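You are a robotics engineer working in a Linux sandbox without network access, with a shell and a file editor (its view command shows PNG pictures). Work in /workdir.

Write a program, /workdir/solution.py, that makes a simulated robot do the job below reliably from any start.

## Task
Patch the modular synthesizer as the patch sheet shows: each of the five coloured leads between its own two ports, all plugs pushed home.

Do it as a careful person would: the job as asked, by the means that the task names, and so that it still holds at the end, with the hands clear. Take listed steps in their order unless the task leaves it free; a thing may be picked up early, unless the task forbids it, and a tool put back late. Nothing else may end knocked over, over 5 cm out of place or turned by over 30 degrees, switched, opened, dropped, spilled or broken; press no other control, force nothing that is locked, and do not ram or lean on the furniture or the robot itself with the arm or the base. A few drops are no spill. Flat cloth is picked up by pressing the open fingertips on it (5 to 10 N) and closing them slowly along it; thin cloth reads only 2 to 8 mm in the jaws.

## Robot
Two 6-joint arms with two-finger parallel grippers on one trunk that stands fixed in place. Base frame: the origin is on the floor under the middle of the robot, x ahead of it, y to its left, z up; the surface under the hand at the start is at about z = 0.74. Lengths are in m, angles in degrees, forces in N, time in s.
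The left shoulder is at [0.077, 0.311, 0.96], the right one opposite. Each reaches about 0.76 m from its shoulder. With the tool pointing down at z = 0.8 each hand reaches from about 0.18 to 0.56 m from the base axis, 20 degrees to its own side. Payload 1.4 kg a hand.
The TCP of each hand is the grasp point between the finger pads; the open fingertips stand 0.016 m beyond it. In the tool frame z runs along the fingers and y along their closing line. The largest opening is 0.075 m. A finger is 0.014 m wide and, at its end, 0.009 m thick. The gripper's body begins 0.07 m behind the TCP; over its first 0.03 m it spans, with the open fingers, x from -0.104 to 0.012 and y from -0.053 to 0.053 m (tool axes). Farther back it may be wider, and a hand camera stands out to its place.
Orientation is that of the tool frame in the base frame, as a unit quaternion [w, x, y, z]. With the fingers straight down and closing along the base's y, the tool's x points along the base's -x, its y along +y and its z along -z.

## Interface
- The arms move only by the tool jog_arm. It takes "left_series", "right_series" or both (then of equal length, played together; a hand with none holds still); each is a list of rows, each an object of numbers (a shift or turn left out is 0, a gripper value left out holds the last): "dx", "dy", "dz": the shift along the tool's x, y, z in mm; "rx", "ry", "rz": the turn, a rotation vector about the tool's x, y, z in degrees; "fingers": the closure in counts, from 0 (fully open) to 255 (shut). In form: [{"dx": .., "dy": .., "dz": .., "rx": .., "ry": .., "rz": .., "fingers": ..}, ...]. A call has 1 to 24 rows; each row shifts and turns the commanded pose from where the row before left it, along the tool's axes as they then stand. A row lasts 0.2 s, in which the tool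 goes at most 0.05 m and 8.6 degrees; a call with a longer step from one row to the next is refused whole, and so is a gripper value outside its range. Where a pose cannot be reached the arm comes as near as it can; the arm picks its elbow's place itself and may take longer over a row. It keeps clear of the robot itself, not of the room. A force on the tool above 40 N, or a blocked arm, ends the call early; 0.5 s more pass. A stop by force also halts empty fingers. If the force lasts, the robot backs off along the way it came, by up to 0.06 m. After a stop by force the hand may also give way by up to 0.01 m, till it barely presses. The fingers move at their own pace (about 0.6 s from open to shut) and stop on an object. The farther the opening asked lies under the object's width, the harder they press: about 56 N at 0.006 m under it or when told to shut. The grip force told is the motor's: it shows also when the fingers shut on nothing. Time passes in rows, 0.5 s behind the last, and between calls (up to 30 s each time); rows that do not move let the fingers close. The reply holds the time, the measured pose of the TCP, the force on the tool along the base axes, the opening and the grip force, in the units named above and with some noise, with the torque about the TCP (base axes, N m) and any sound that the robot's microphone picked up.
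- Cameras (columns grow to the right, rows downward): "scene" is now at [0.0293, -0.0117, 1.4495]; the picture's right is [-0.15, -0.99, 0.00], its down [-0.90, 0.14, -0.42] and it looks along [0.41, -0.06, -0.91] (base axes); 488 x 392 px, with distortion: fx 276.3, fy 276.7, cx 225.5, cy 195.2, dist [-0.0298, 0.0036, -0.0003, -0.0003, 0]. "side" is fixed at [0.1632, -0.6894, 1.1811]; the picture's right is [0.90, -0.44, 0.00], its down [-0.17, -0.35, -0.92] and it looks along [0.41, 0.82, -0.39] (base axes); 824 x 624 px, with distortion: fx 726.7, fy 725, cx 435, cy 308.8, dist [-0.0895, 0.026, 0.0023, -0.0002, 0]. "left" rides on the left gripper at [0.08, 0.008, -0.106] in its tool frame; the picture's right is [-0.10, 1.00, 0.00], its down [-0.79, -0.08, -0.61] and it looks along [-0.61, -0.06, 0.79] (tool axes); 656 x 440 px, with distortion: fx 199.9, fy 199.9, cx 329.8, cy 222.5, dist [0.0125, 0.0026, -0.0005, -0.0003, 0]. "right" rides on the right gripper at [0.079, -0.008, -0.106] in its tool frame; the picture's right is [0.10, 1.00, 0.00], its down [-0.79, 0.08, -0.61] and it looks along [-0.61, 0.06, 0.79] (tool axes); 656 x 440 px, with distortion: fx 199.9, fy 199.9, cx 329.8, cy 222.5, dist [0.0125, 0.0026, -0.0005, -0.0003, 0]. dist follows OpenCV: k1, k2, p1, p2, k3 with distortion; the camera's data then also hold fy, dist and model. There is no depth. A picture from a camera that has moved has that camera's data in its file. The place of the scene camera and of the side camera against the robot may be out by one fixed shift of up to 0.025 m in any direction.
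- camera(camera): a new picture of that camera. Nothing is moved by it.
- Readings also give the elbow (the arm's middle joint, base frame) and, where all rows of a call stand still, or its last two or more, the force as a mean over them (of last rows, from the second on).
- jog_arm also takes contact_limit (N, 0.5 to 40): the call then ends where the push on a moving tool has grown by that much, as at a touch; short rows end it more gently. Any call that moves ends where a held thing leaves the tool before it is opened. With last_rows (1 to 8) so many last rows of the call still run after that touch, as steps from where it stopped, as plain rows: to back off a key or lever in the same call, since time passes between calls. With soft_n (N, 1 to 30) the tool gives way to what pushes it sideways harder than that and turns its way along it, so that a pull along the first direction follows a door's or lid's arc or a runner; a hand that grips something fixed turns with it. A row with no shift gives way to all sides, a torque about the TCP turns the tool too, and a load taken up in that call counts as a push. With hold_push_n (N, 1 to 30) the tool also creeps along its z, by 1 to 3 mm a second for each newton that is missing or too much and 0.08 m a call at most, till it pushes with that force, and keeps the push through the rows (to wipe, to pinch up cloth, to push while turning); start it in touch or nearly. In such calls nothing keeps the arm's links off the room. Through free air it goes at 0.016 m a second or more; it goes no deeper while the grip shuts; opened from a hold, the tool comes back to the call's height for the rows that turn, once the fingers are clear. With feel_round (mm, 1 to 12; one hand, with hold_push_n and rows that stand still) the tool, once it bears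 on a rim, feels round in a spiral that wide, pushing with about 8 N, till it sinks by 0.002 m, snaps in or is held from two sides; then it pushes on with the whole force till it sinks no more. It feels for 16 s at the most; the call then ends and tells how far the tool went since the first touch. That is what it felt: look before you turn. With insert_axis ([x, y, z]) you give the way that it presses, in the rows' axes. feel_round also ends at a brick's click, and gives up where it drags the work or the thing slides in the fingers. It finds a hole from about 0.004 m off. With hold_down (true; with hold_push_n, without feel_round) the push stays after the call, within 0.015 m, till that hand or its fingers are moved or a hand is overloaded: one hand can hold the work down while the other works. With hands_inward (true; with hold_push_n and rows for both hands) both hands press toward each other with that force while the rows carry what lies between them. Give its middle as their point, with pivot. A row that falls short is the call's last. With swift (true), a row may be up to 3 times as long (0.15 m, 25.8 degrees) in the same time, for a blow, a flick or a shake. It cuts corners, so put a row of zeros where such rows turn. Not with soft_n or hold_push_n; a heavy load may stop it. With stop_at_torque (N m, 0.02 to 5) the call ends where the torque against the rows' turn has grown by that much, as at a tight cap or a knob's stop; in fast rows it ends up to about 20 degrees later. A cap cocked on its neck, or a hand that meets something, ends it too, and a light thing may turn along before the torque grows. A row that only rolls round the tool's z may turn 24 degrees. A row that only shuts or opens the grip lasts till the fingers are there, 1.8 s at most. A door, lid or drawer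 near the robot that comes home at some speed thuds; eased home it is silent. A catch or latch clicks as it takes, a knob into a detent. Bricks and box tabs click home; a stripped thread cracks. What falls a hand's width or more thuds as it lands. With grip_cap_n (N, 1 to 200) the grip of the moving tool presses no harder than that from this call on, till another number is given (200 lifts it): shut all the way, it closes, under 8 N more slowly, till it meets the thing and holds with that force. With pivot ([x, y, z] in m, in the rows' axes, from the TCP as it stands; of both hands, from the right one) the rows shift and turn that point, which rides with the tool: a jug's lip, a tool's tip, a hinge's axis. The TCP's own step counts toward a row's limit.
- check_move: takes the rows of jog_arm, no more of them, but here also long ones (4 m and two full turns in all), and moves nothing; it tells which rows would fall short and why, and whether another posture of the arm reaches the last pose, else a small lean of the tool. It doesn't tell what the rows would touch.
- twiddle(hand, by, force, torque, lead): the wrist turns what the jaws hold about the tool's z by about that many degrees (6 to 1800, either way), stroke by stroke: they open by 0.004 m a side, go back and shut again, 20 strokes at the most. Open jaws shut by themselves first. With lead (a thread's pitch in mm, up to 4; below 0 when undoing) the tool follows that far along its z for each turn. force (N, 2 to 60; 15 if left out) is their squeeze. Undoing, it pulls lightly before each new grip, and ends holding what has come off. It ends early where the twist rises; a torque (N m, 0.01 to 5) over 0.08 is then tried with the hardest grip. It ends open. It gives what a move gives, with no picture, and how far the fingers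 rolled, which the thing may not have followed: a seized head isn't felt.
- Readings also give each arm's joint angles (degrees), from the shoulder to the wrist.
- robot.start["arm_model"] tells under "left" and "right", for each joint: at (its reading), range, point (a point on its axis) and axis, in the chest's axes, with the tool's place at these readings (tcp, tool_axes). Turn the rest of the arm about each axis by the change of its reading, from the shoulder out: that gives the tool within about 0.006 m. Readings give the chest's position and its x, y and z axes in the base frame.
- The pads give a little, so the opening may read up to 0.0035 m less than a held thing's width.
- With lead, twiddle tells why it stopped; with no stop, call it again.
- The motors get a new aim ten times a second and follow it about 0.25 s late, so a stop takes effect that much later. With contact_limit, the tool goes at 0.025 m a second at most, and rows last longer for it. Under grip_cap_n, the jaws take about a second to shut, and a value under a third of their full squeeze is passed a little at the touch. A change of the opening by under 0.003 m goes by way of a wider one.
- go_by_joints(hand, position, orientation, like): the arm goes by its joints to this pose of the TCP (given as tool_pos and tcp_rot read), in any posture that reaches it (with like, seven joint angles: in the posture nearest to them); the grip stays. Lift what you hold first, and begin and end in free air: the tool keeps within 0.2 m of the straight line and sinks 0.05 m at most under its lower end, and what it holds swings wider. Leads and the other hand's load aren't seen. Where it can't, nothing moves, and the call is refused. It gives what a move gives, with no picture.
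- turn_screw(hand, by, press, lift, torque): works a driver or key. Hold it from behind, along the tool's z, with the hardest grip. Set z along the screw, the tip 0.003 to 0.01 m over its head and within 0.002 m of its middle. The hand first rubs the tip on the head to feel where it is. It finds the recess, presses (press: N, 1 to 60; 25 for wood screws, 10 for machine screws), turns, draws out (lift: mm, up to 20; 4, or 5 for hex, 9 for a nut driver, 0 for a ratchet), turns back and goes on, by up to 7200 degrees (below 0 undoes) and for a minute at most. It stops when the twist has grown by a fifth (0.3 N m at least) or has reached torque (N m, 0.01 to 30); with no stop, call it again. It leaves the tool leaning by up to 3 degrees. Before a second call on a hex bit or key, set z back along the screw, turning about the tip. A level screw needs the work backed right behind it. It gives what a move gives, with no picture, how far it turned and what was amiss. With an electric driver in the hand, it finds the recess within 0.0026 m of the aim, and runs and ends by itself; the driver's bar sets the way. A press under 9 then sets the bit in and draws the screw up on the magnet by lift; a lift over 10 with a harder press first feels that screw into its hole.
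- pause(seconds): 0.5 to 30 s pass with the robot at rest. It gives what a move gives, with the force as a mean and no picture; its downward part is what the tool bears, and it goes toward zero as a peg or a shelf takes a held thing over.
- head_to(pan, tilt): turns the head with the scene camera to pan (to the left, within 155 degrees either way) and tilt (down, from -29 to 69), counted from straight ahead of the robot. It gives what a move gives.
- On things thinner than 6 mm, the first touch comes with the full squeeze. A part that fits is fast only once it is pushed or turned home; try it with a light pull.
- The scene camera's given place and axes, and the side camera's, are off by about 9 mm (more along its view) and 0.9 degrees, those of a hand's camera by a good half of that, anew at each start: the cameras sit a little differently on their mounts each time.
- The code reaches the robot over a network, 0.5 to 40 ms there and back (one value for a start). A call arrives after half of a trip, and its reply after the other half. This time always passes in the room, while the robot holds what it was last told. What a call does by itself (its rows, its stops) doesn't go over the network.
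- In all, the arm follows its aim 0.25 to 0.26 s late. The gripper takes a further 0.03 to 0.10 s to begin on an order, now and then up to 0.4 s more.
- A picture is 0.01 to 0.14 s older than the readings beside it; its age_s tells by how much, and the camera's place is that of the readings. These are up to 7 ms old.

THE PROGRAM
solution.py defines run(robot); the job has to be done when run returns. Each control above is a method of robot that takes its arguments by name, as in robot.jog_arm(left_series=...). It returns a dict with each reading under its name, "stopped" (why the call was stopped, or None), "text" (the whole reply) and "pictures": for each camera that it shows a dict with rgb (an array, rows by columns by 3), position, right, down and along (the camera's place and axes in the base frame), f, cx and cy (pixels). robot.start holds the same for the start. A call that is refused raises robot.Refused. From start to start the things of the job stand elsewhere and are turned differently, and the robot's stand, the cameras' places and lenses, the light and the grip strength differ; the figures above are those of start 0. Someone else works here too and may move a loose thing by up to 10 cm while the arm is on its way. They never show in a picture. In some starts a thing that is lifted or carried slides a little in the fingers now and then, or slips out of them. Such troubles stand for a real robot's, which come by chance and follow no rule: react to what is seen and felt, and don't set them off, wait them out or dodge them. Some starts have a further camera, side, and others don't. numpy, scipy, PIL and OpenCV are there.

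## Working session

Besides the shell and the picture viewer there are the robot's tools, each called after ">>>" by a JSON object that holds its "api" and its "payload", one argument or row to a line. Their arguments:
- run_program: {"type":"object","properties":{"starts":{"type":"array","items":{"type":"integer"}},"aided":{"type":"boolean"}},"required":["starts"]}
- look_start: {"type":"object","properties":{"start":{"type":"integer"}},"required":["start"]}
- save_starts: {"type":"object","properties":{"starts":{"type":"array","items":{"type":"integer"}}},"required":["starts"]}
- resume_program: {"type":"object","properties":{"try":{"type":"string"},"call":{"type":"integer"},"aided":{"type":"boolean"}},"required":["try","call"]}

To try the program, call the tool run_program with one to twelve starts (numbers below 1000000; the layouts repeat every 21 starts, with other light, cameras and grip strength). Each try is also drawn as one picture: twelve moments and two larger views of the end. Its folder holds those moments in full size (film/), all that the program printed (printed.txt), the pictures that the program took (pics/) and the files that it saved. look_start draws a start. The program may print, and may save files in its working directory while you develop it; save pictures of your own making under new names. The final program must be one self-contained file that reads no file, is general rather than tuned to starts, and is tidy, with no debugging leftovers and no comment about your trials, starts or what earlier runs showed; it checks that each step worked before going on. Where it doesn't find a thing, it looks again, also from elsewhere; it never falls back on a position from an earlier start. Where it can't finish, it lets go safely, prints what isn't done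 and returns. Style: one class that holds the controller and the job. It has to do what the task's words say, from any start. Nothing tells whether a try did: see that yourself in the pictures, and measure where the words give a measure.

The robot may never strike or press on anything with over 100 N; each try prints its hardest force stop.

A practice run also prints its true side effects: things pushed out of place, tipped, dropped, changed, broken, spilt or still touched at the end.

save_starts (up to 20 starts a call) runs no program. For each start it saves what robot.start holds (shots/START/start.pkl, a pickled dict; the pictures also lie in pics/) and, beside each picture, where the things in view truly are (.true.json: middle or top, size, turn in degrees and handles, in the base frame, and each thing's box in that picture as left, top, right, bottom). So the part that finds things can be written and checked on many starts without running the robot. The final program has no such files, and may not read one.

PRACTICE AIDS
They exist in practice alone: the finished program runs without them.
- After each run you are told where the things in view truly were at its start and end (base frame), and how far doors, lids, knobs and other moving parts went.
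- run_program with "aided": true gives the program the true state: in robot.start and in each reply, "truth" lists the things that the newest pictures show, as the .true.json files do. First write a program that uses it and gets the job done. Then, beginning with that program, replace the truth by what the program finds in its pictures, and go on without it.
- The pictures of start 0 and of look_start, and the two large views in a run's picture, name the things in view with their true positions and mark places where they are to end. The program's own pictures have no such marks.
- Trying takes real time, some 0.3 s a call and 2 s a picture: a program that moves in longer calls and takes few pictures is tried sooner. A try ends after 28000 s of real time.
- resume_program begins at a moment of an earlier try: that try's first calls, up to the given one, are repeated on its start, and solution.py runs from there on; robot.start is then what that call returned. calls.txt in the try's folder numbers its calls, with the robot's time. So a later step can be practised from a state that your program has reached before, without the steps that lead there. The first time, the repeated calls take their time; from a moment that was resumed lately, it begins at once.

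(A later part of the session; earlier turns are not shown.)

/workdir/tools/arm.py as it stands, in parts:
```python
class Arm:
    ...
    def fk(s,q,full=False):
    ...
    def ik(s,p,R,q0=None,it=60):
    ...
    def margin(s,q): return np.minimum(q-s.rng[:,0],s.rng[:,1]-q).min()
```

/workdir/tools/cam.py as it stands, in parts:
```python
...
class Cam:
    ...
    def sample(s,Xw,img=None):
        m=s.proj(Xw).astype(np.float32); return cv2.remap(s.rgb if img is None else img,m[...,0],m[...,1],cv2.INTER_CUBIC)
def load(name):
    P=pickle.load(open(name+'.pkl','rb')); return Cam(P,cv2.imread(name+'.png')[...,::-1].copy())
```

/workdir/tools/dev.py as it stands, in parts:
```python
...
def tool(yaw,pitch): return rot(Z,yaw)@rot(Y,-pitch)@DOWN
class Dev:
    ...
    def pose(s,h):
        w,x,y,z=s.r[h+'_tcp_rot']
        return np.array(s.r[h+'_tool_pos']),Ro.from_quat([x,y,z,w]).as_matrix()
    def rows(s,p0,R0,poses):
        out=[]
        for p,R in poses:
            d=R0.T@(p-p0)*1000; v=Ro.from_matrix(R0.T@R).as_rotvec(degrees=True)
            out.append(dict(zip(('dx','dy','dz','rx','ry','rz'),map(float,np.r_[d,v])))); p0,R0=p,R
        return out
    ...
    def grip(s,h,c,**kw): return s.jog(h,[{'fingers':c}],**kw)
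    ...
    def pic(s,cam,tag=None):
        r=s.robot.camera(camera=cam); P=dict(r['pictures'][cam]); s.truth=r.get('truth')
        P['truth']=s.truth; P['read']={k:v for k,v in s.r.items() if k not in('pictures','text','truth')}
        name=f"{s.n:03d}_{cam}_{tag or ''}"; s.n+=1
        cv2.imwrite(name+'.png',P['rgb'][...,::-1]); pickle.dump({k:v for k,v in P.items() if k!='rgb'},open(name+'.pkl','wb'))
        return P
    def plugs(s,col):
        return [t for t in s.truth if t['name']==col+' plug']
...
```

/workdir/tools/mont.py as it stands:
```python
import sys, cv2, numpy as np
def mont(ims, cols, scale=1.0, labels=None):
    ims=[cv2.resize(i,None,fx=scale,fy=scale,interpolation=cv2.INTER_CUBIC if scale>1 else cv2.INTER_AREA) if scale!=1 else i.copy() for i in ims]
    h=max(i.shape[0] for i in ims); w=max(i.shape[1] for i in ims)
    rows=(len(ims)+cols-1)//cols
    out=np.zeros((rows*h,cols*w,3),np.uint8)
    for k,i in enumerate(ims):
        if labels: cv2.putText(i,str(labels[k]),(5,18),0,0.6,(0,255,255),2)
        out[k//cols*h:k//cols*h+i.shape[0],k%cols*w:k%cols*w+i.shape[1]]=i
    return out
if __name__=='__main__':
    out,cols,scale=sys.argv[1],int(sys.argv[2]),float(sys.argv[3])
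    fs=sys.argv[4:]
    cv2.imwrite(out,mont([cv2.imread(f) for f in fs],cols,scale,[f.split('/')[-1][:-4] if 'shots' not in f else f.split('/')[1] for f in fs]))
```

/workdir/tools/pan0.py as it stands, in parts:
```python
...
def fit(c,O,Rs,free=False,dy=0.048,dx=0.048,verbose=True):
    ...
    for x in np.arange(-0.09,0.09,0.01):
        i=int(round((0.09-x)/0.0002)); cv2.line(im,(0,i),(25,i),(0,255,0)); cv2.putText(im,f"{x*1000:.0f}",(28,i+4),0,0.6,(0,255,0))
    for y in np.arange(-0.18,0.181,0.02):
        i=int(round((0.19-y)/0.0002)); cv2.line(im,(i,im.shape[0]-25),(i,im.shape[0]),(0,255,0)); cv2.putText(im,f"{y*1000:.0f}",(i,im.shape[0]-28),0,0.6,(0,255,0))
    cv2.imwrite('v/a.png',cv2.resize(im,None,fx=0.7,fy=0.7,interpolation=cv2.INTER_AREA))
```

View /workdir/v/a.png

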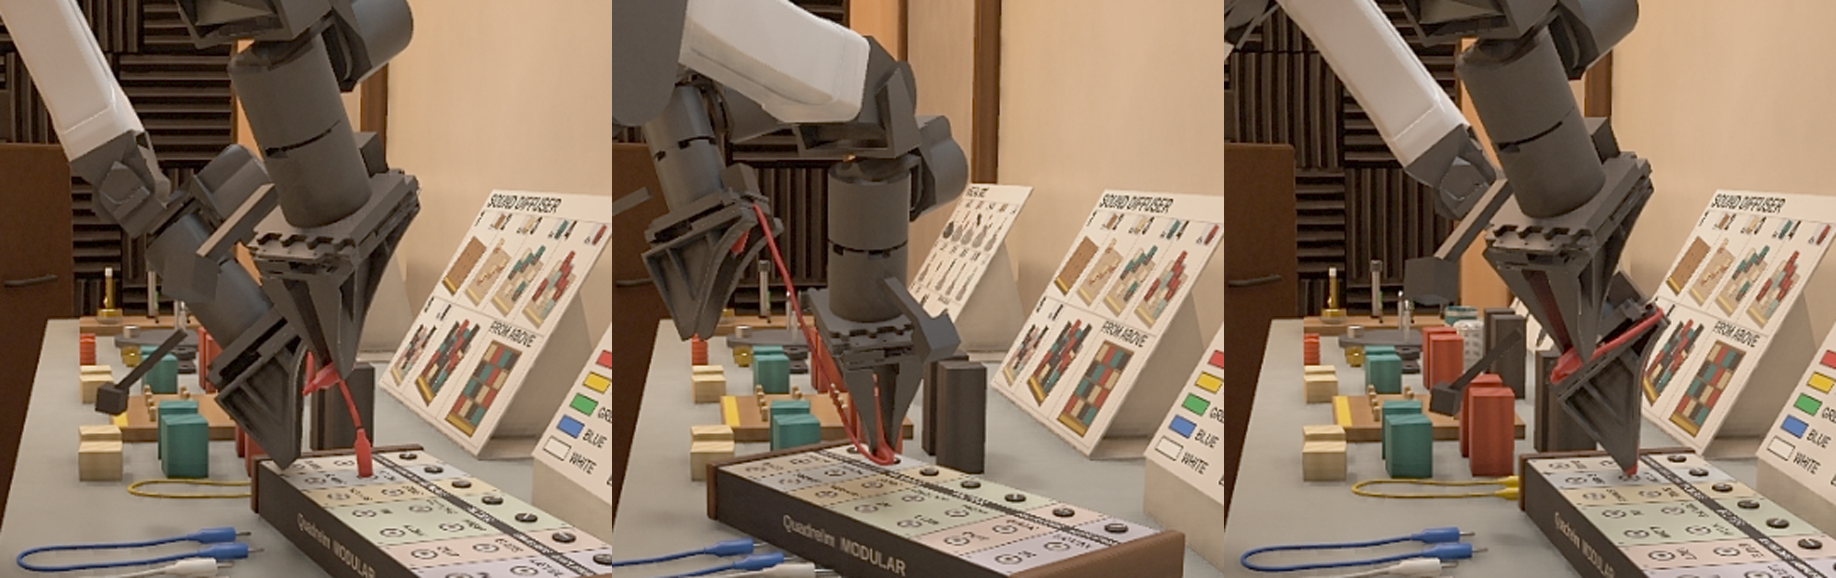

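```bash
cd /workdir
python3 - <<'E'
import json,glob,numpy as np,cv2,sys
sys.path.insert(0,'tools')
from mont import mont
ims=[]
C=dict(red=(0,0,255),green=(0,200,0),yellow=(0,220,220),blue=(255,80,0),white=(255,255,255))
for s in range(21):
    T={}
    for f in glob.glob(f'shots/{s}/pics/*.true.json'):
        j=json.load(open(f)); j=j if isinstance(j,list) else j.get('things',j)
        for t in j: T[(t['name'],tuple(t.get('centre',t.get('top',[0]))))]=t
    im=np.full((300,520,3),70,np.uint8); S=560
    px=lambda p:(int(260-p[1]*S),int((0.72-p[0])*S))
    for t in T.values():
        c=t.get('centre'); 
        if c is None: continue
        n=t['name']; a=np.radians(t.get('yaw',0)+90); u=np.array([np.cos(a),np.sin(a)]); c=np.array(c[:2])
        if n.endswith('plug'): cv2.line(im,px(c-u*.025),px(c+u*.025),C[n.split()[0]],4); cv2.line(im,px(c-u*.025),px(c-u*.16),C[n.split()[0]],1)
        elif 'lead' not in n:
            sz=t.get('size',[.03,.03]); v=np.array([u[1],-u[0]])
            cv2.polylines(im,[np.array([px(c+v*sz[0]/2*i+u*sz[1]/2*k) for i,k in((1,1),(1,-1),(-1,-1),(-1,1))])],True,(200,160,160),1)
    for y in(.3,-.3): cv2.circle(im,px((.06,y)),int(.485*S),(120,120,120),1); cv2.circle(im,px((.06,y)),int(.37*S),(100,100,100),1)
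    ims.append(im)
print(set(k[0] for k in T))
cv2.imwrite('v/a.png',mont(ims,4,0.8,list(range(21))))
E
```

```text
{'green plug', 'yellow plug', 'white synth lead', 'red synth lead', 'brown mailer left front ear', 'blue plug', 'white plug', 'yellow synth lead', 'green synth lead', 'blue synth lead', 'red plug'}
```

View /workdir/v/a.png

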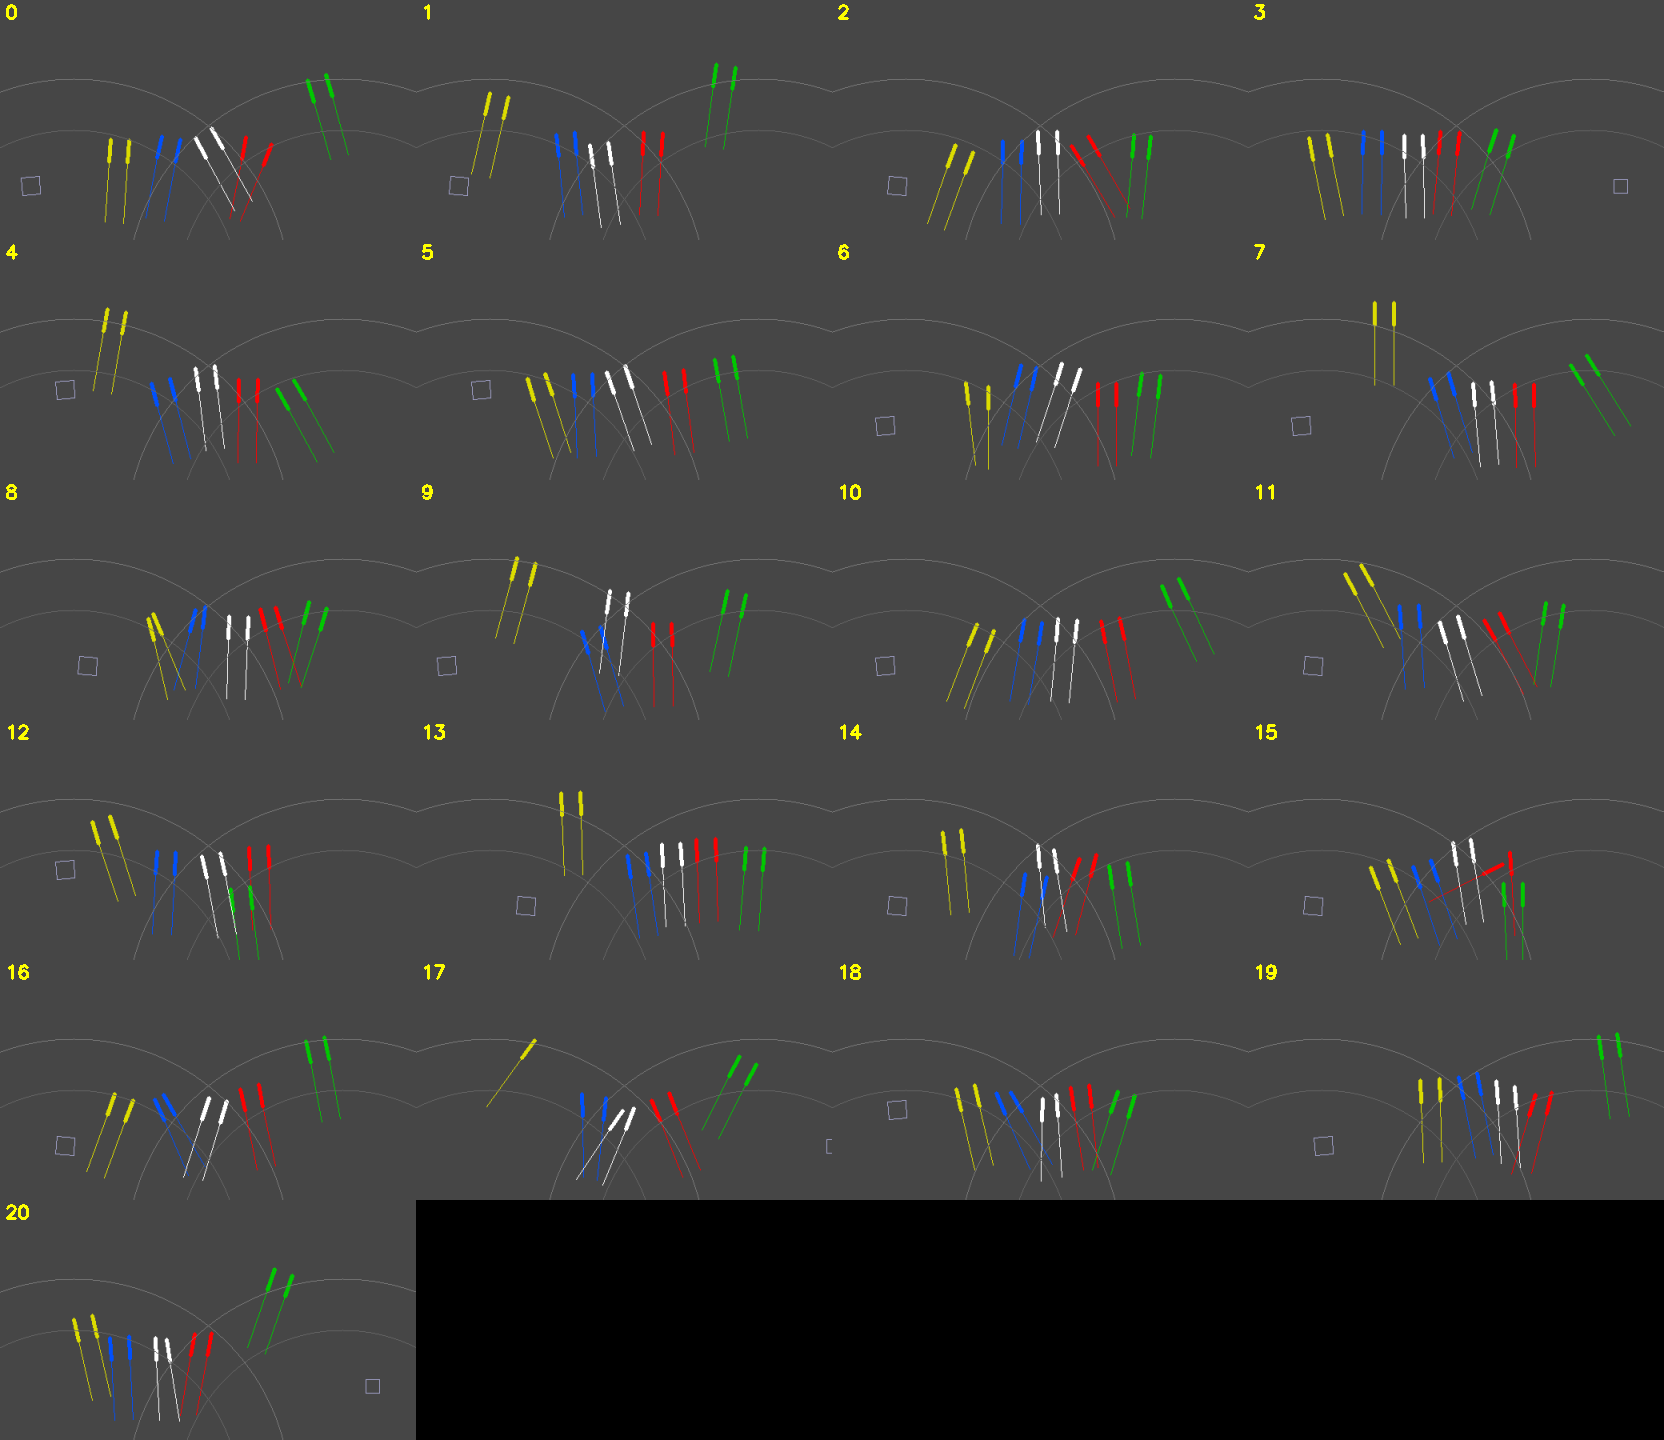

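```bash
cd /workdir; cat > /tmp/f.py <<'E'
exec(open('/workdir/tools/dev.py').read()); exec(open('/workdir/tools/arm.py').read())
st=pickle.load(open('/workdir/shots/1/start.pkl','rb')); A=Arm(st,'left'); print(A.rng)
def ok(p,yaw,pitch):
    rad=np.degrees(np.arctan2(p[1]-.3,p[0]-.06))
    best=None
    for j6 in(1,-1):
        q0=A.at.copy(); q,e=A.ik(np.array(p),tool(rad,0),q0,20)
        for t in(.33,.66,1): q,e=A.ik(np.array(p),tool(rad+(yaw-rad)*t,pitch*t),q,15)
        return e<1e-4 and A.margin(q)>3 and q[2]>22 if False else (e<1e-4 and A.margin(q)>3)
def rngs(v):
    s='';prev=None
    for y in v:
        if prev is None or y-prev>10: s+=(f'..{prev} ' if prev is not None else '')+str(y)
        prev=y
    return s+(f'..{prev}' if v else '-')
for pitch,z in((-30,.755),(-10,.77)):
  print('pitch',pitch)
  for x in(.30,.35,.40,.44):
    print(x,' | '.join(f'y{y}: '+rngs([w for w in range(-180,121,10) if ok([x,y,z],w,pitch)]) for y in(.2,.1,0,-.1)))
E
time python3 /tmp/f.py; python3 - <<'E'
import json,glob
for s in range(21):
    T={}
    for f in glob.glob(f'/workdir/shots/{s}/pics/*.true.json'):
        j=json.load(open(f)); j=j if isinstance(j,list) else j.get('things',j)
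        for t in j:
            if 'synth' in t['name'] and 'lead' not in t['name'] or 'modul' in t['name']: T[t['name']]=t
    print(s,T)
    if s>1:break
E
```

```text
[[-148.  173.]
 [ -88.  118.]
 [   2.  175.]
 [ -88.   88.]
 [   2.  178.]
 [-118.  118.]]
pitch -30
0.3 y0.2: -160..110 | y0.1: -170..90 | y0: -180..-100 -10..70 | y-0.1: -180..-180 -150..-150 60..60
0.35 y0.2: -150..110 | y0.1: -160..-50 -20..90 | y0: -170..-110 10..80 | y-0.1: -160..-150 30..70
0.4 y0.2: -140..-30 0..110 | y0.1: -150..-80 20..90 | y0: -160..-130 30..30 50..80 | y-0.1: 50..50
0.44 y0.2: -140..-60 30..110 | y0.1: -150..-90 40..90 | y0: -160..-130 50..60 80..80 | y-0.1: -170..-150 70..70
pitch -10
0.3 y0.2: -150..100 | y0.1: -160..80 | y0: -170..70 | y-0.1: -180..-100 -10..60
0.35 y0.2: -140..100 | y0.1: -160..90 | y0: -160..70 | y-0.1: -170..-160 -140..-140 -120..-120 50..60
0.4 y0.2: -140..100 | y0.1: -150..90 | y0: -160..-70 -10..80 | y-0.1: -170..-140 40..70
0.44 y0.2: -130..100 | y0.1: -150..90 | y0: -160..-130 -110..-110 20..30 50..80 | y-0.1: -160..-160 60..70
0 {}
1 {}
2 {}
real	0m26.925s
user	0m26.407s
sys	0m0.252s
```

```bash
cd /workdir; cat > /tmp/f.py <<'E'
exec(open('/workdir/tools/dev.py').read()); exec(open('/workdir/tools/arm.py').read())
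st=pickle.load(open('/workdir/shots/1/start.pkl','rb')); A=Arm(st,'left')
print(A.at,A.pt,A.ax,A.tcp,A.R,sep='\n')
from scipy.optimize import minimize
# max radial reach with plug vertical at z
for th in(-35,-45,-55,0,45,57,65):
  u=np.array([np.sin(np.radians(th)),0,np.cos(np.radians(th))])
  for s6 in(1,-1):
    best=None
    for k in range(6):
        q0=np.array([0,40,100,0,90+s6*(k*12-30),s6*100 if th<0 else 0.])
        def f(q): p,R=A.fk(q); return -np.hypot(p[0]-A.pt[0][0],p[1]-A.pt[0][1])
        def c(q): p,R=A.fk(q); d=R@u; return [10*(p[2]-0.815),d[0],d[1]]
        b=[(l+2,h-2) for l,h in A.rng]; b[0]=(0,0); b[2]=(24,173)
        r=minimize(lambda x:f(x*50),q0/50,constraints=dict(type='eq',fun=lambda x:c(x*50)),bounds=np.array(b)/50,method='SLSQP')
        if r.success and (A.fk(r.x*50)[1]@u)[2]<0 and (best is None or r.fun<best.fun): best=r
    if best is not None:
        p,R=A.fk(best.x*50); print(th,s6,round(-best.fun,3),(best.x*50).round(),'yaw',np.degrees(np.arctan2(R[1,1],R[0,1])).round()-90,'paz',np.degrees(np.arctan2(p[1]-.3,p[0]-.06)).round())
E
time python3 /tmp/f.py
```

```text
[26.96  8.69 95.85 75.24 89.59 26.92]
[[0.0603 0.2999 0.919 ]
 [0.0781 0.2908 0.9599]
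 [0.1137 0.2727 1.2209]
 [0.3385 0.1584 1.2174]
 [0.3739 0.1404 1.1436]
 [0.3387 0.158  1.1082]]
[[ 0.      0.     -1.    ]
 [ 0.4533  0.8913  0.    ]
 [ 0.4533  0.8913  0.    ]
 [ 0.4533  0.8913  0.    ]
 [ 0.8913 -0.4533  0.0038]
 [-0.0001  0.0082  1.    ]]
[0.2947 0.157  0.9772]
[[-1.      0.0007  0.0001]
 [ 0.0007  1.     -0.0082]
 [-0.0001 -0.0082 -1.    ]]
-35 1 0.612 [  0.  81.  24.  61.  58. 116.] yaw -248.0 paz -11.0
-35 -1 0.612 [   0.   81.   24.   61.  122. -116.] yaw -112.0 paz 11.0
-45 1 0.621 [  0.  84.  24.  54.  48. 116.] yaw -251.0 paz -13.0
-45 -1 0.622 [   0.   84.   24.   54.  132. -116.] yaw -109.0 paz 13.0
-55 1 0.624 [  0.  87.  24.  48.  38. 116.] yaw -254.0 paz -14.0
-55 -1 0.624 [   0.   87.   24.   48.  142. -116.] yaw -106.0 paz 14.0
0 1 0.546 [   0.   74.   24.   82.   90. -116.] yaw -116.0 paz 4.0
0 -1 0.546 [   0.   74.   24.   82.   90. -116.] yaw -116.0 paz 4.0
45 1 0.67 [ 0. 79. 24. 32. 90. -0.] yaw 0.0 paz -0.0
45 -1 0.67 [ 0. 79. 24. 32. 90. -0.] yaw 0.0 paz -0.0
57 1 0.711 [ 0. 82. 24. 17. 90. -0.] yaw 0.0 paz -0.0
57 -1 0.711 [ 0. 82. 24. 17. 90. -0.] yaw 0.0 paz -0.0
65 1 0.733 [ 0. 85. 24.  6. 90. -0.] yaw 0.0 paz -0.0
65 -1 0.733 [ 0. 85. 24.  6. 90. -0.] yaw 0.0 paz -0.0
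real	0m8.547s
user	0m7.857s
sys	0m0.297s
```

```bash
cd /workdir; python3 - <<'E'
import cv2,glob,sys,numpy as np
sys.path.insert(0,'tools')
from mont import mont
g=lambda i:(255*(i/255.)**0.7).astype('uint8')
L=lambda f:g(cv2.imread('runs/'+f+'.png'))
a=[L('008_start1/010_left_mid'),L('012_start1/003_left_aim')]
z=[cv2.resize(L(f)[130:276,213:431],(656,440),interpolation=cv2.INTER_CUBIC) for f in('008_start1/011_left_near','012_start1/003_left_aim','009_start1/001_left_grip','014_start1/002_left_back')]
cv2.imwrite('v/a.png',mont(a+z,2,1))
E
```

```text
(no output)
```

View /workdir/v/a.png

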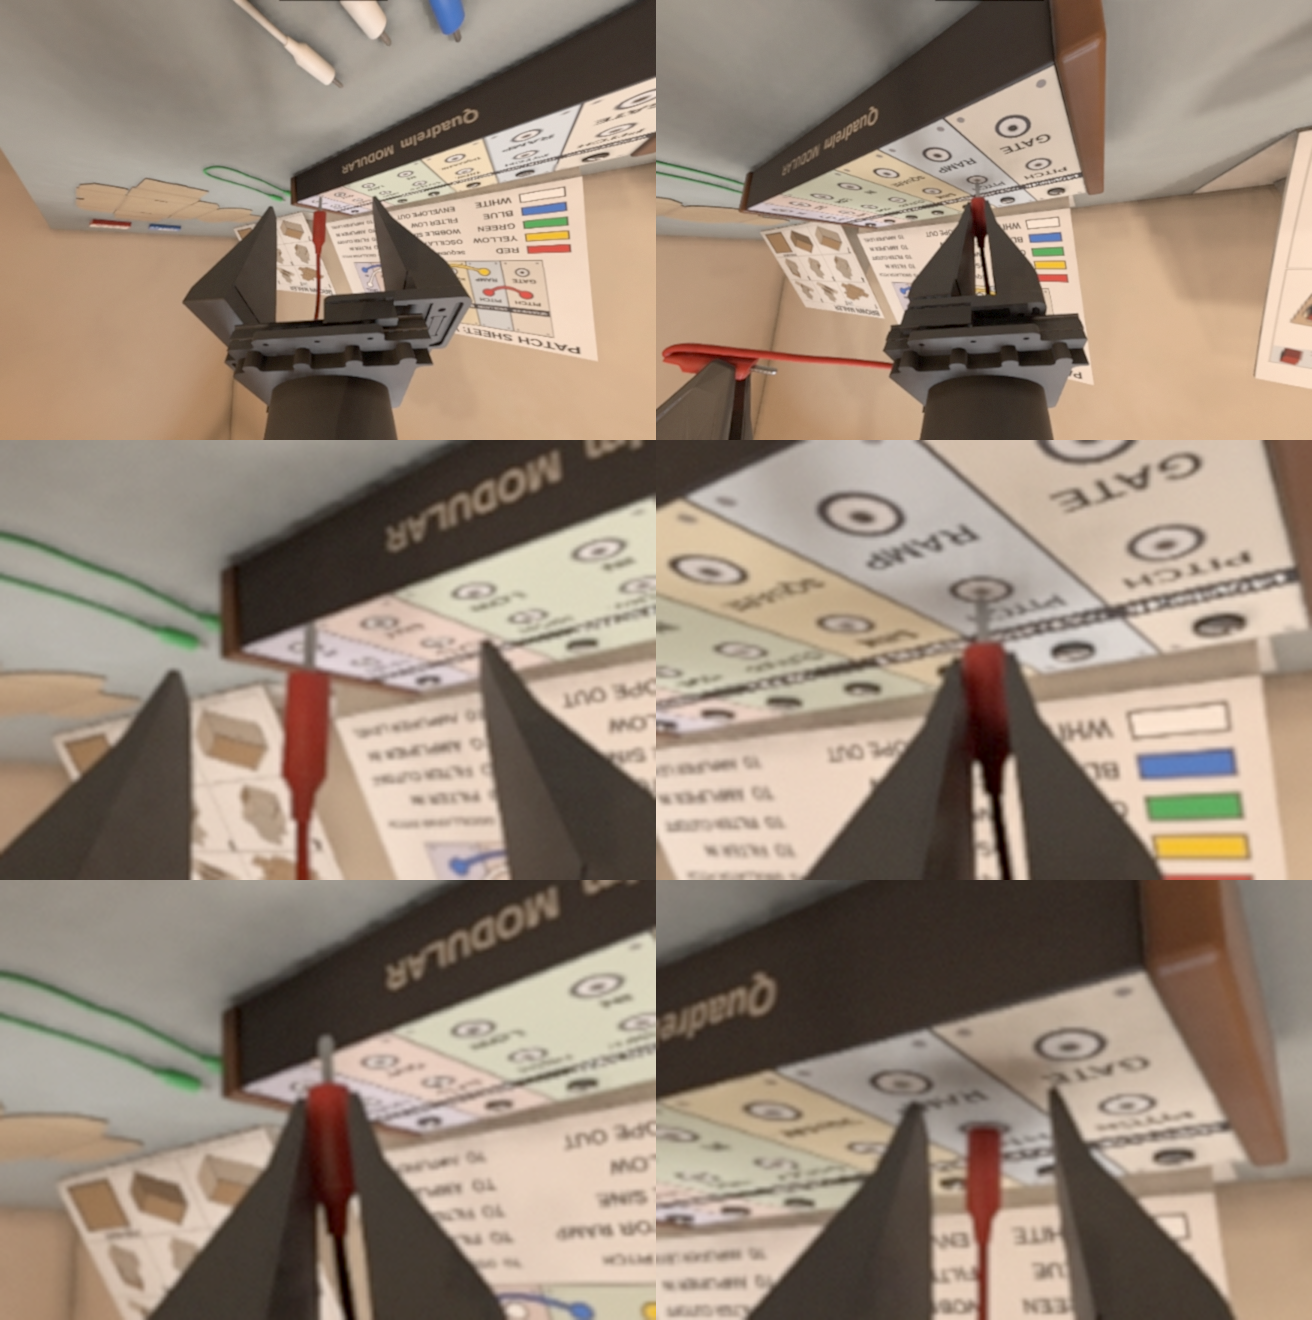

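```bash
cd /workdir; cat runs/008_start1/solution.py | sed -n '/^def run/,$p'; sed -n '/^def run/,$p' runs/009_start1/solution.py; tail -12 runs/008_start1/printed.txt | cut -c1-250;  sed -n '/^def run/,$p' runs/005_start1/solution.py; cat runs/005_start1/printed.txt | cut -c1-250
```

```text
def run(robot):
    d=Dev(robot); h='right'
    def tp(): return [(t['centre'],t['yaw'],t['tilt']) for t in d.plugs('red')]
    p,R=d.pose(h)
    d.move(h,p+[0,0.007,0.0])
    for i in range(7):
        d.jog(h,d.rows(p,R,[(p-0.002*Z,R)])); print(d.r['right_tool_pos'],d.r['right_force'])
    d.jog(h,d.rows(p,R,[(p+0.003*Z,R)]))
    d.grip(h,255,grip_cap_n=30); d.show(h); d.pic('side','grip')
    if d.move(h,[0.39,-0.06,0.95],tool(0,20))['stopped']: return
    if d.move(h,[0.43,0.0,1.19],tool(20,75),step=0.02)['stopped']: return
    for i in range(8):
        d.pic('scene','sw') ; print(d.r['time'],tp()[-1:],tp()[:1]); d.r=robot.pause(seconds=0.5)
    c=np.array(min(tp(),key=lambda t:t[0][2])[0]); R=tool(-35,45); u=rot(Z,-35)@X
    if c[2]<0.82: return
    d.move('left',c-0.06*u+[0,0,0.01],R,fix=1); d.pic('left','far'); print(tp())
    d.move('left',c-0.03*u+[0,0,0.01],R,fix=1); d.pic('left','mid'); print(tp())
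    d.move('left',c-0.006*u+[0,0,0.008],R,fix=1); d.show('left'); d.pic('left','near'); print(tp())
    d.pic('side'); d.pic('right')
def run(robot):
    d=Dev(robot); h='left'
    def tp(): return [(t['centre'],t['yaw'],t['tilt']) for t in d.plugs('red')]
    p,R=d.pose(h)
    d.move(h,p+[0,0,0.008]); d.pic(h,'pre'); d.grip(h,255,grip_cap_n=200); d.show(h); d.pic(h,'grip'); print(tp()); d.pic('side','grip')
    if d.both([0.44,0.08,0.87],tool(-25,45),[0.40,-0.08,1.0],tool(20,50))['stopped']: return
    if d.both([0.535,0.146,0.845],tool(-20,45),[0.44,-0.03,0.93],tool(40,30))['stopped']: return
    d.move(h,[0.535,0.146,0.835],tool(-20,45))
    d.show(h); d.pic(h,'over'); print(tp()); d.pic('side','over'); d.pic('right','over'); d.pic('scene','over')
21.3 [([0.442, 0.0, 1.176], -69.0, 149)] [([0.431, -0.006, 0.85], 103.0, 7)]
22.3 [([0.442, 0.0, 1.176], -69.0, 149)] [([0.427, -0.005, 0.85], 101.0, 7)]
23.4 [([0.442, 0.0, 1.176], -69.0, 149)] [([0.419, -0.005, 0.85], 102.0, 5)]
24.4 [([0.442, 0.0, 1.175], -69.0, 149)] [([0.415, -0.005, 0.85], 103.0, 4)]
25.5 [([0.442, 0.0, 1.175], -69.0, 149)] [([0.415, -0.005, 0.85], 103.0, 4)]
26.5 [([0.442, 0.0, 1.175], -69.0, 149)] [([0.415, -0.005, 0.85], 103.0, 4)]
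27.6 [([0.442, 0.0, 1.175], -69.0, 149)] [([0.415, -0.005, 0.85], 103.0, 4)]
28.6 [([0.442, 0.0, 1.175], -69.0, 149)] [([0.415, -0.005, 0.85], 103.0, 4)]
[([0.414, -0.005, 0.85], 103.0, 4), ([0.442, 0.0, 1.175], -69.0, 149)]
[([0.414, -0.005, 0.85], 103.0, 4), ([0.442, 0.0, 1.175], -69.0, 149)]
 t=36.5 left p=[ 0.4101 -0.0019  0.8582] z=[ 0.58 -0.4  -0.71] F=[-2.7, 0.9, 0.2] w=0.075 g=0.1 q=[42.2, 21.8, 0.0, 117.2, -3.9, 95.2, 5.1]
[([0.414, -0.005, 0.85], 103.0, 4), ([0.442, 0.0, 1.175], -69.0, 149)]
def run(robot):
    d=Dev(robot); h='right'
    def tr(tag):
        d.show(h,tag); d.pic('side',tag); d.pic(h,tag)
        for t in d.plugs('red'): print('    ',t['centre'],t['yaw'],t['tilt'])
    d.move('left',[0.35,0.35,0.98],tool(0,0))
    g=np.array([0.394,-0.085,0.7455]); R=tool(-3,15)
    d.move(h,g+[0,0,0.06],R,fingers=150,fix=1); tr('above')
    d.move(h,g+[0,0,0.03],R,fix=1); tr('low')
    d.move(h,g+[0,0,0.0],R,step=0.005,contact_limit=5); tr('touch')
above t=4.7 right p=[ 0.3928 -0.0855  0.8038] z=[ 0.26 -0.02 -0.97] F=[-0.3, -1.3, 1.3] w=0.0306 g=0.0 q=[32.9, 33.6, 0.0, 101.6, 32.8, 98.8, 35.0]
     [0.4, -0.043, 0.746] -93.0 90
     [0.398, -0.085, 0.746] -93.0 90
low t=6.3 right p=[ 0.3939 -0.0847  0.775 ] z=[ 0.26 -0.02 -0.97] F=[1.6, 1.5, -0.1] w=0.0306 g=0.0 q=[32.9, 37.1, 0.0, 103.6, 27.1, 98.8, 35.1]
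     [0.4, -0.043, 0.746] -93.0 90
     [0.398, -0.085, 0.746] -93.0 90
  STOP stopped in row 4 (right hand): the force on the tool changed by as much as was asked; the commanded pose now lies on the row's line, as far along as the tool got
  > stopped in row 4 (right hand): the force on the tool changed by as much as was asked; the commanded pose now lies on the row's line, as far along as the tool got
touch t=7.7 right p=[ 0.3925 -0.0851  0.7637] z=[ 0.25 -0.02 -0.97] F=[-4.0, -3.4, 0.4] w=0.0306 g=0.1 q=[32.9, 38.7, 0.0, 103.8, 25.7, 98.8, 35.1]
     [0.4, -0.043, 0.746] -93.0 90
     [0.398, -0.085, 0.746] -93.0 90
```

```bash
cd /workdir; cat > tools/dev2.py <<'E'
class Dev2(Dev):
    def __init__(s,robot):
        Dev.__init__(s,robot); s.cmd={h:s.pose(h) for h in('left','right')}
    def go(s,step=0.03,turn=7,fingers=None,**T):
        W={}
        for h,(p,R) in T.items():
            p0,R0=s.cmd[h]; W[h]=(p0,R0,np.array(p,float)-p0,Ro.from_matrix(R@R0.T).as_rotvec())
        n=int(max(1,*[np.ceil(max(np.linalg.norm(d)/step,np.degrees(np.linalg.norm(v))/turn)) for _,_,d,v in W.values()]))
        P={h:[(p0+d*t,Ro.from_rotvec(v*t).as_matrix()@R0) for t in np.arange(1,n+1)/n] for h,(p0,R0,d,v) in W.items()}
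        for i in range(0,n,24):
            kw={h+'_series':s.rows(*s.cmd[h],P[h][i:i+24]) for h in P}
            if fingers is not None:
                for v in kw.values(): v[0]['fingers']=fingers
            s.r=s.robot.jog_arm(**kw)
            for h in P: s.cmd[h]=P[h][i:i+24][-1]
            for l in s.r['text'].split('\n'):
                if not l.startswith(('time','left_','right_','chest','head','stops so')) and 'joints allow' not in l: print('  >',l)
            if s.r['stopped'] or 'out of reach' in s.r['text']:
                for h in P: s.cmd[h]=s.pose(h)
            if s.r['stopped']: return False
        return True
    def tp(s,col='red'): print('   ',[(t['centre'],(t['yaw']+270)%360-180,t['tilt']) for t in s.plugs(col)])
E
cat > e2.py <<'E'
def run(robot):
    d=Dev2(robot); h='left'
    p,R=d.pose(h)
    d.go(left=(p+[0,0,0.008],R)); d.grip(h,255,grip_cap_n=200)
    d.go(left=([0.44,0.10,0.86],tool(-50,55)),right=([0.50,-0.09,1.0],tool(0,50))); d.pic('side','a'); d.tp()
    d.go(left=([0.50,0.13,0.84],tool(-45,55)),right=([0.45,-0.05,0.86],tool(-40,20))); d.pic('side','b'); d.tp()
    d.go(right=([0.40,-0.01,0.775],tool(-65,10))); d.pic('side','c'); d.tp()
    d.grip('right',120); d.go(right=([0.40,-0.01,0.85],tool(-65,10))); d.go(right=([0.32,-0.22,0.92],tool(30,30))); d.pic('side','d'); d.tp()
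    d.go(left=([0.535,0.146,0.83],tool(-35,55))); d.pic('side','e'); d.tp(); d.pic('right','e'); d.pic('left','e')
E
cat tools/dev.py tools/dev2.py tools/arm.py e2.py > solution.py
```

```text
(no output)
```

>>> {"api": "resume_program", "payload": {
  "try": "008_start1",
  "call": 52,
  "aided": true
}}

```text
start 1: the program ran to its end; ended at 52 s after 16 calls; force stops 0; side effects: ms red lead a is still touched; ms red lead is still touched; picture: runs/016_start1/film.png
truly, at the start (base frame, m): red synth lead middle [0.304, -0.059, 0.743]; red plug middle [0.4, -0.043, 0.746], turned -93.0 degrees; red plug middle [0.398, -0.085, 0.746], turned -93.0 degrees; yellow synth lead middle [0.39, 0.304, 0.743]; yellow plug middle [0.488, 0.304, 0.746], turned -103.0 degrees; yellow plug middle [0.479, 0.263, 0.746], turned -103.0 degrees; green synth lead middle [0.453, -0.21, 0.743]; green plug middle [0.551, -0.203, 0.746], turned -98.0 degrees; green plug middle [0.545, -0.245, 0.746], turned -98.0 degrees; blue synth lead middle [0.302, 0.119, 0.743]; blue plug middle [0.395, 0.149, 0.746], turned -84.0 degrees; blue plug middle [0.399, 0.108, 0.746], turned -84.0 degrees; white synth lead middle [0.279, 0.039, 0.743]; white plug middle [0.371, 0.073, 0.746], turned -82.0 degrees; white plug middle [0.377, 0.031, 0.746], turned -82.0 degrees; low block middle [0.305, 0.368, 0.755], turned -94.0 degrees
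truly, at the end (base frame, m): red synth lead middle [0.518, 0.101, 0.85]; red plug middle [0.537, 0.145, 0.816], turned 120.0 degrees; red plug middle [0.455, 0.018, 0.751], turned 136.0 degrees; yellow synth lead middle [0.39, 0.304, 0.743]; yellow plug middle [0.488, 0.304, 0.746], turned -103.0 degrees; yellow plug middle [0.479, 0.263, 0.746], turned -103.0 degrees; green synth lead middle [0.453, -0.21, 0.743]; green plug middle [0.551, -0.203, 0.746], turned -98.0 degrees; green plug middle [0.545, -0.245, 0.746], turned -98.0 degrees; blue synth lead middle [0.302, 0.119, 0.743]; blue plug middle [0.395, 0.149, 0.746], turned -84.0 degrees; blue plug middle [0.399, 0.108, 0.746], turned -84.0 degrees; white synth lead middle [0.279, 0.039, 0.743]; white plug middle [0.371, 0.073, 0.746], turned -82.0 degrees; white plug middle [0.377, 0.031, 0.746], turned -82.0 degrees; modular synthesizer middle [0.556, 0.048, 0.766], turned -86.0 degrees
truly, parts that move: brown mailer left inner wall turns from 90 (shut) to 0 (open) degrees: -0 at the start, -0 to -0 on the way, -0 at the end
    [([0.441, 0.094, 0.846], -164.0, 12), ([0.505, -0.082, 0.988], 2.0, 124)]
    [([0.498, 0.125, 0.824], -160.0, 12), ([0.465, -0.045, 0.859], -40.0, 94)]
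    [([0.494, 0.126, 0.82], -159.0, 11), ([0.434, 0.008, 0.785], -66.0, 82)]
    [([0.497, 0.128, 0.822], -159.0, 11), ([0.448, 0.011, 0.748], -125.0, 81)]
    [([0.537, 0.145, 0.816], -150.0, 11), ([0.455, 0.018, 0.751], -134.0, 66)]
```

```bash
cd /workdir; python3 - <<'E'
import cv2,glob,sys
sys.path.insert(0,'tools')
from mont import mont
fs=sorted(glob.glob('runs/016_start1/0*side*.png'))
ims=[(255*(cv2.imread(f)[100:440,270:680]/255.)**0.6).astype('uint8') for f in fs]
ims.append((255*(cv2.imread(glob.glob('runs/016_start1/0*right_e.png')[0])[::-1,::-1][100:440,120:530]/255.)**0.6).astype('uint8'))
cv2.imwrite('v/a.png',mont(ims,3,1.4))
E
```

```text
(no output)
```

View /workdir/v/a.png

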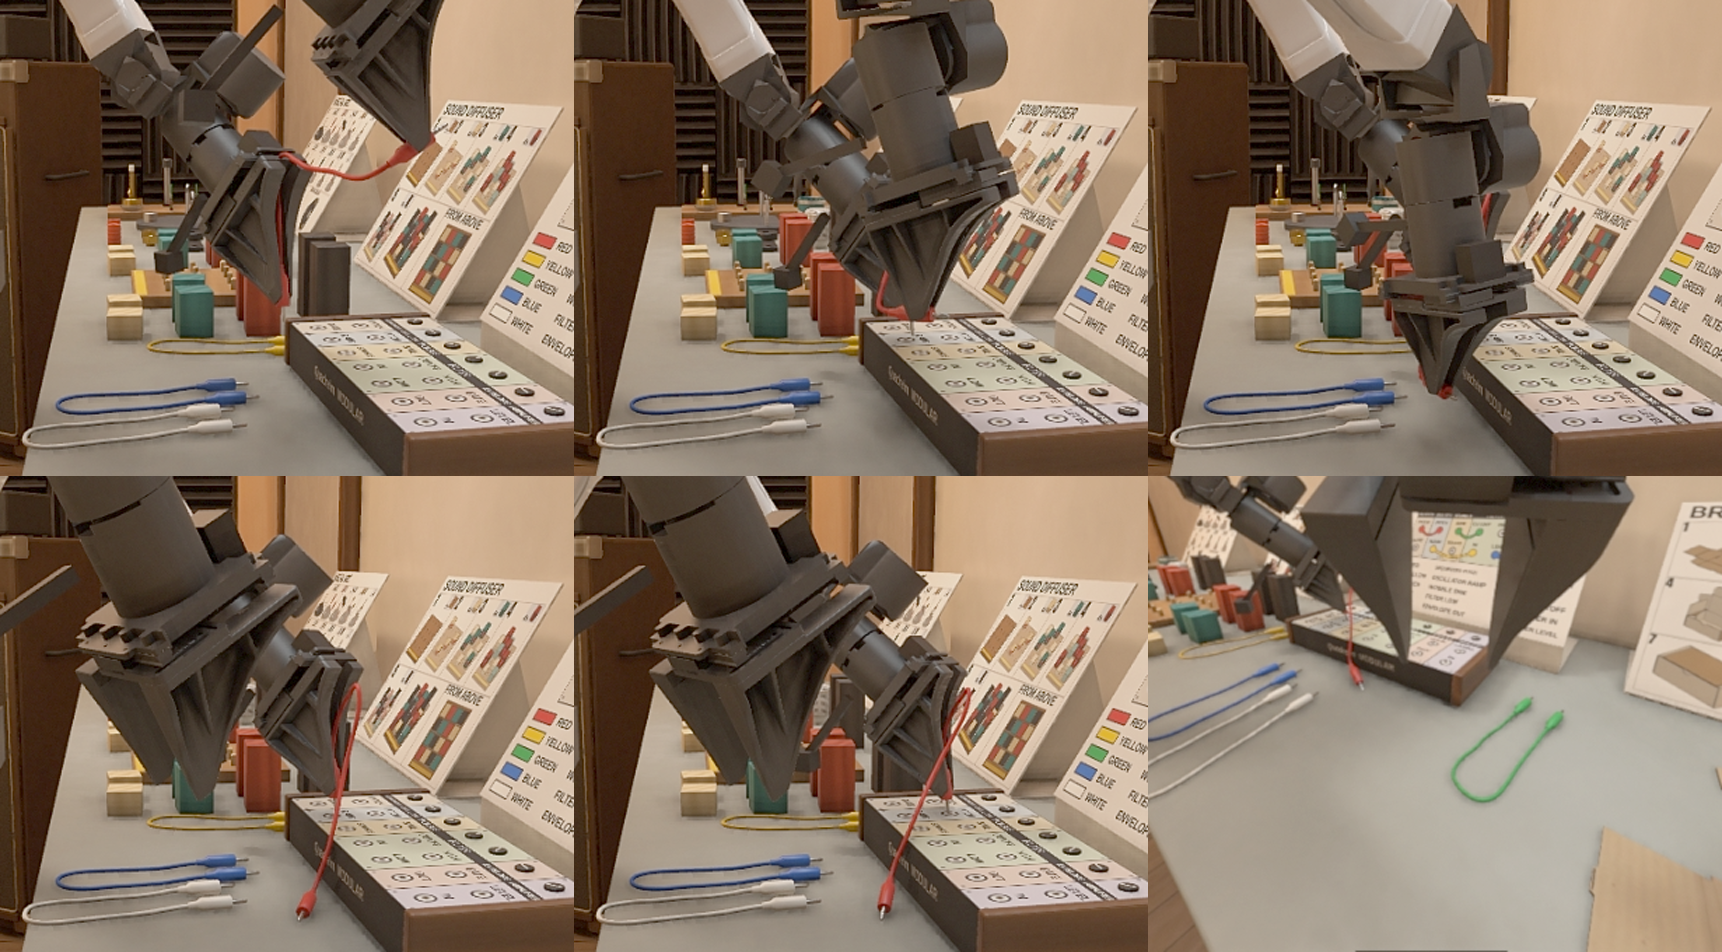

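```bash
cd /workdir
cat > /tmp/o.py <<'E'
import sys; sys.path.insert(0,'tools')
from pan0 import *
import pan0
Rs=Ro.from_euler('z',4,degrees=True).as_matrix(); O=np.array([0.556,0.048,0.7895])
m0=pan0.model
pan0.model=lambda dx=0.044,dy=0.048,x0=-0.052: m0(dx,dy,x0)
c=load('runs/004_start1/008_right_5'); print(c.p,c.R[2]); fit(c,O,Rs,True,dx=0.044)
xs=np.arange(0.09,-0.09,-0.00025); ys=np.arange(0.19,-0.19,-0.00025)
G=np.stack(np.meshgrid(xs,ys,indexing='ij')+(np.zeros((len(xs),len(ys))),),-1)
im=c.sample(G@Rs.T+O)[...,::-1].copy()
for x in np.arange(-0.08,0.09,0.01):
    i=int(round((0.09-x)/0.00025)); cv2.line(im,(0,i),(25,i),(0,255,0)); cv2.putText(im,f"{x*1000:.0f}",(28,i+4),0,0.5,(0,255,0))
for y in np.arange(-0.168,0.181,0.024):
    i=int(round((0.19-y)/0.00025)); cv2.line(im,(i,im.shape[0]-25),(i,im.shape[0]),(0,255,0)); cv2.putText(im,f"{y*1000:.0f}",(i,im.shape[0]-28),0,0.5,(0,255,0))
cv2.imwrite('v/a.png',im)
E
python3 /tmp/o.py
```

```text
[ 0.3218 -0.0553  0.9374] [ 0.6141  0.0632 -0.7867]
[ 0.15 -0.39  0.24] [ 7.8  4.1  1.7 43.9] 10 0.042 [ 0.6  0.6  0.5 -0.1  0.7  0.7  0.7  0.6  0.5  0.   0.2  0.7  0.7  0.6]
```

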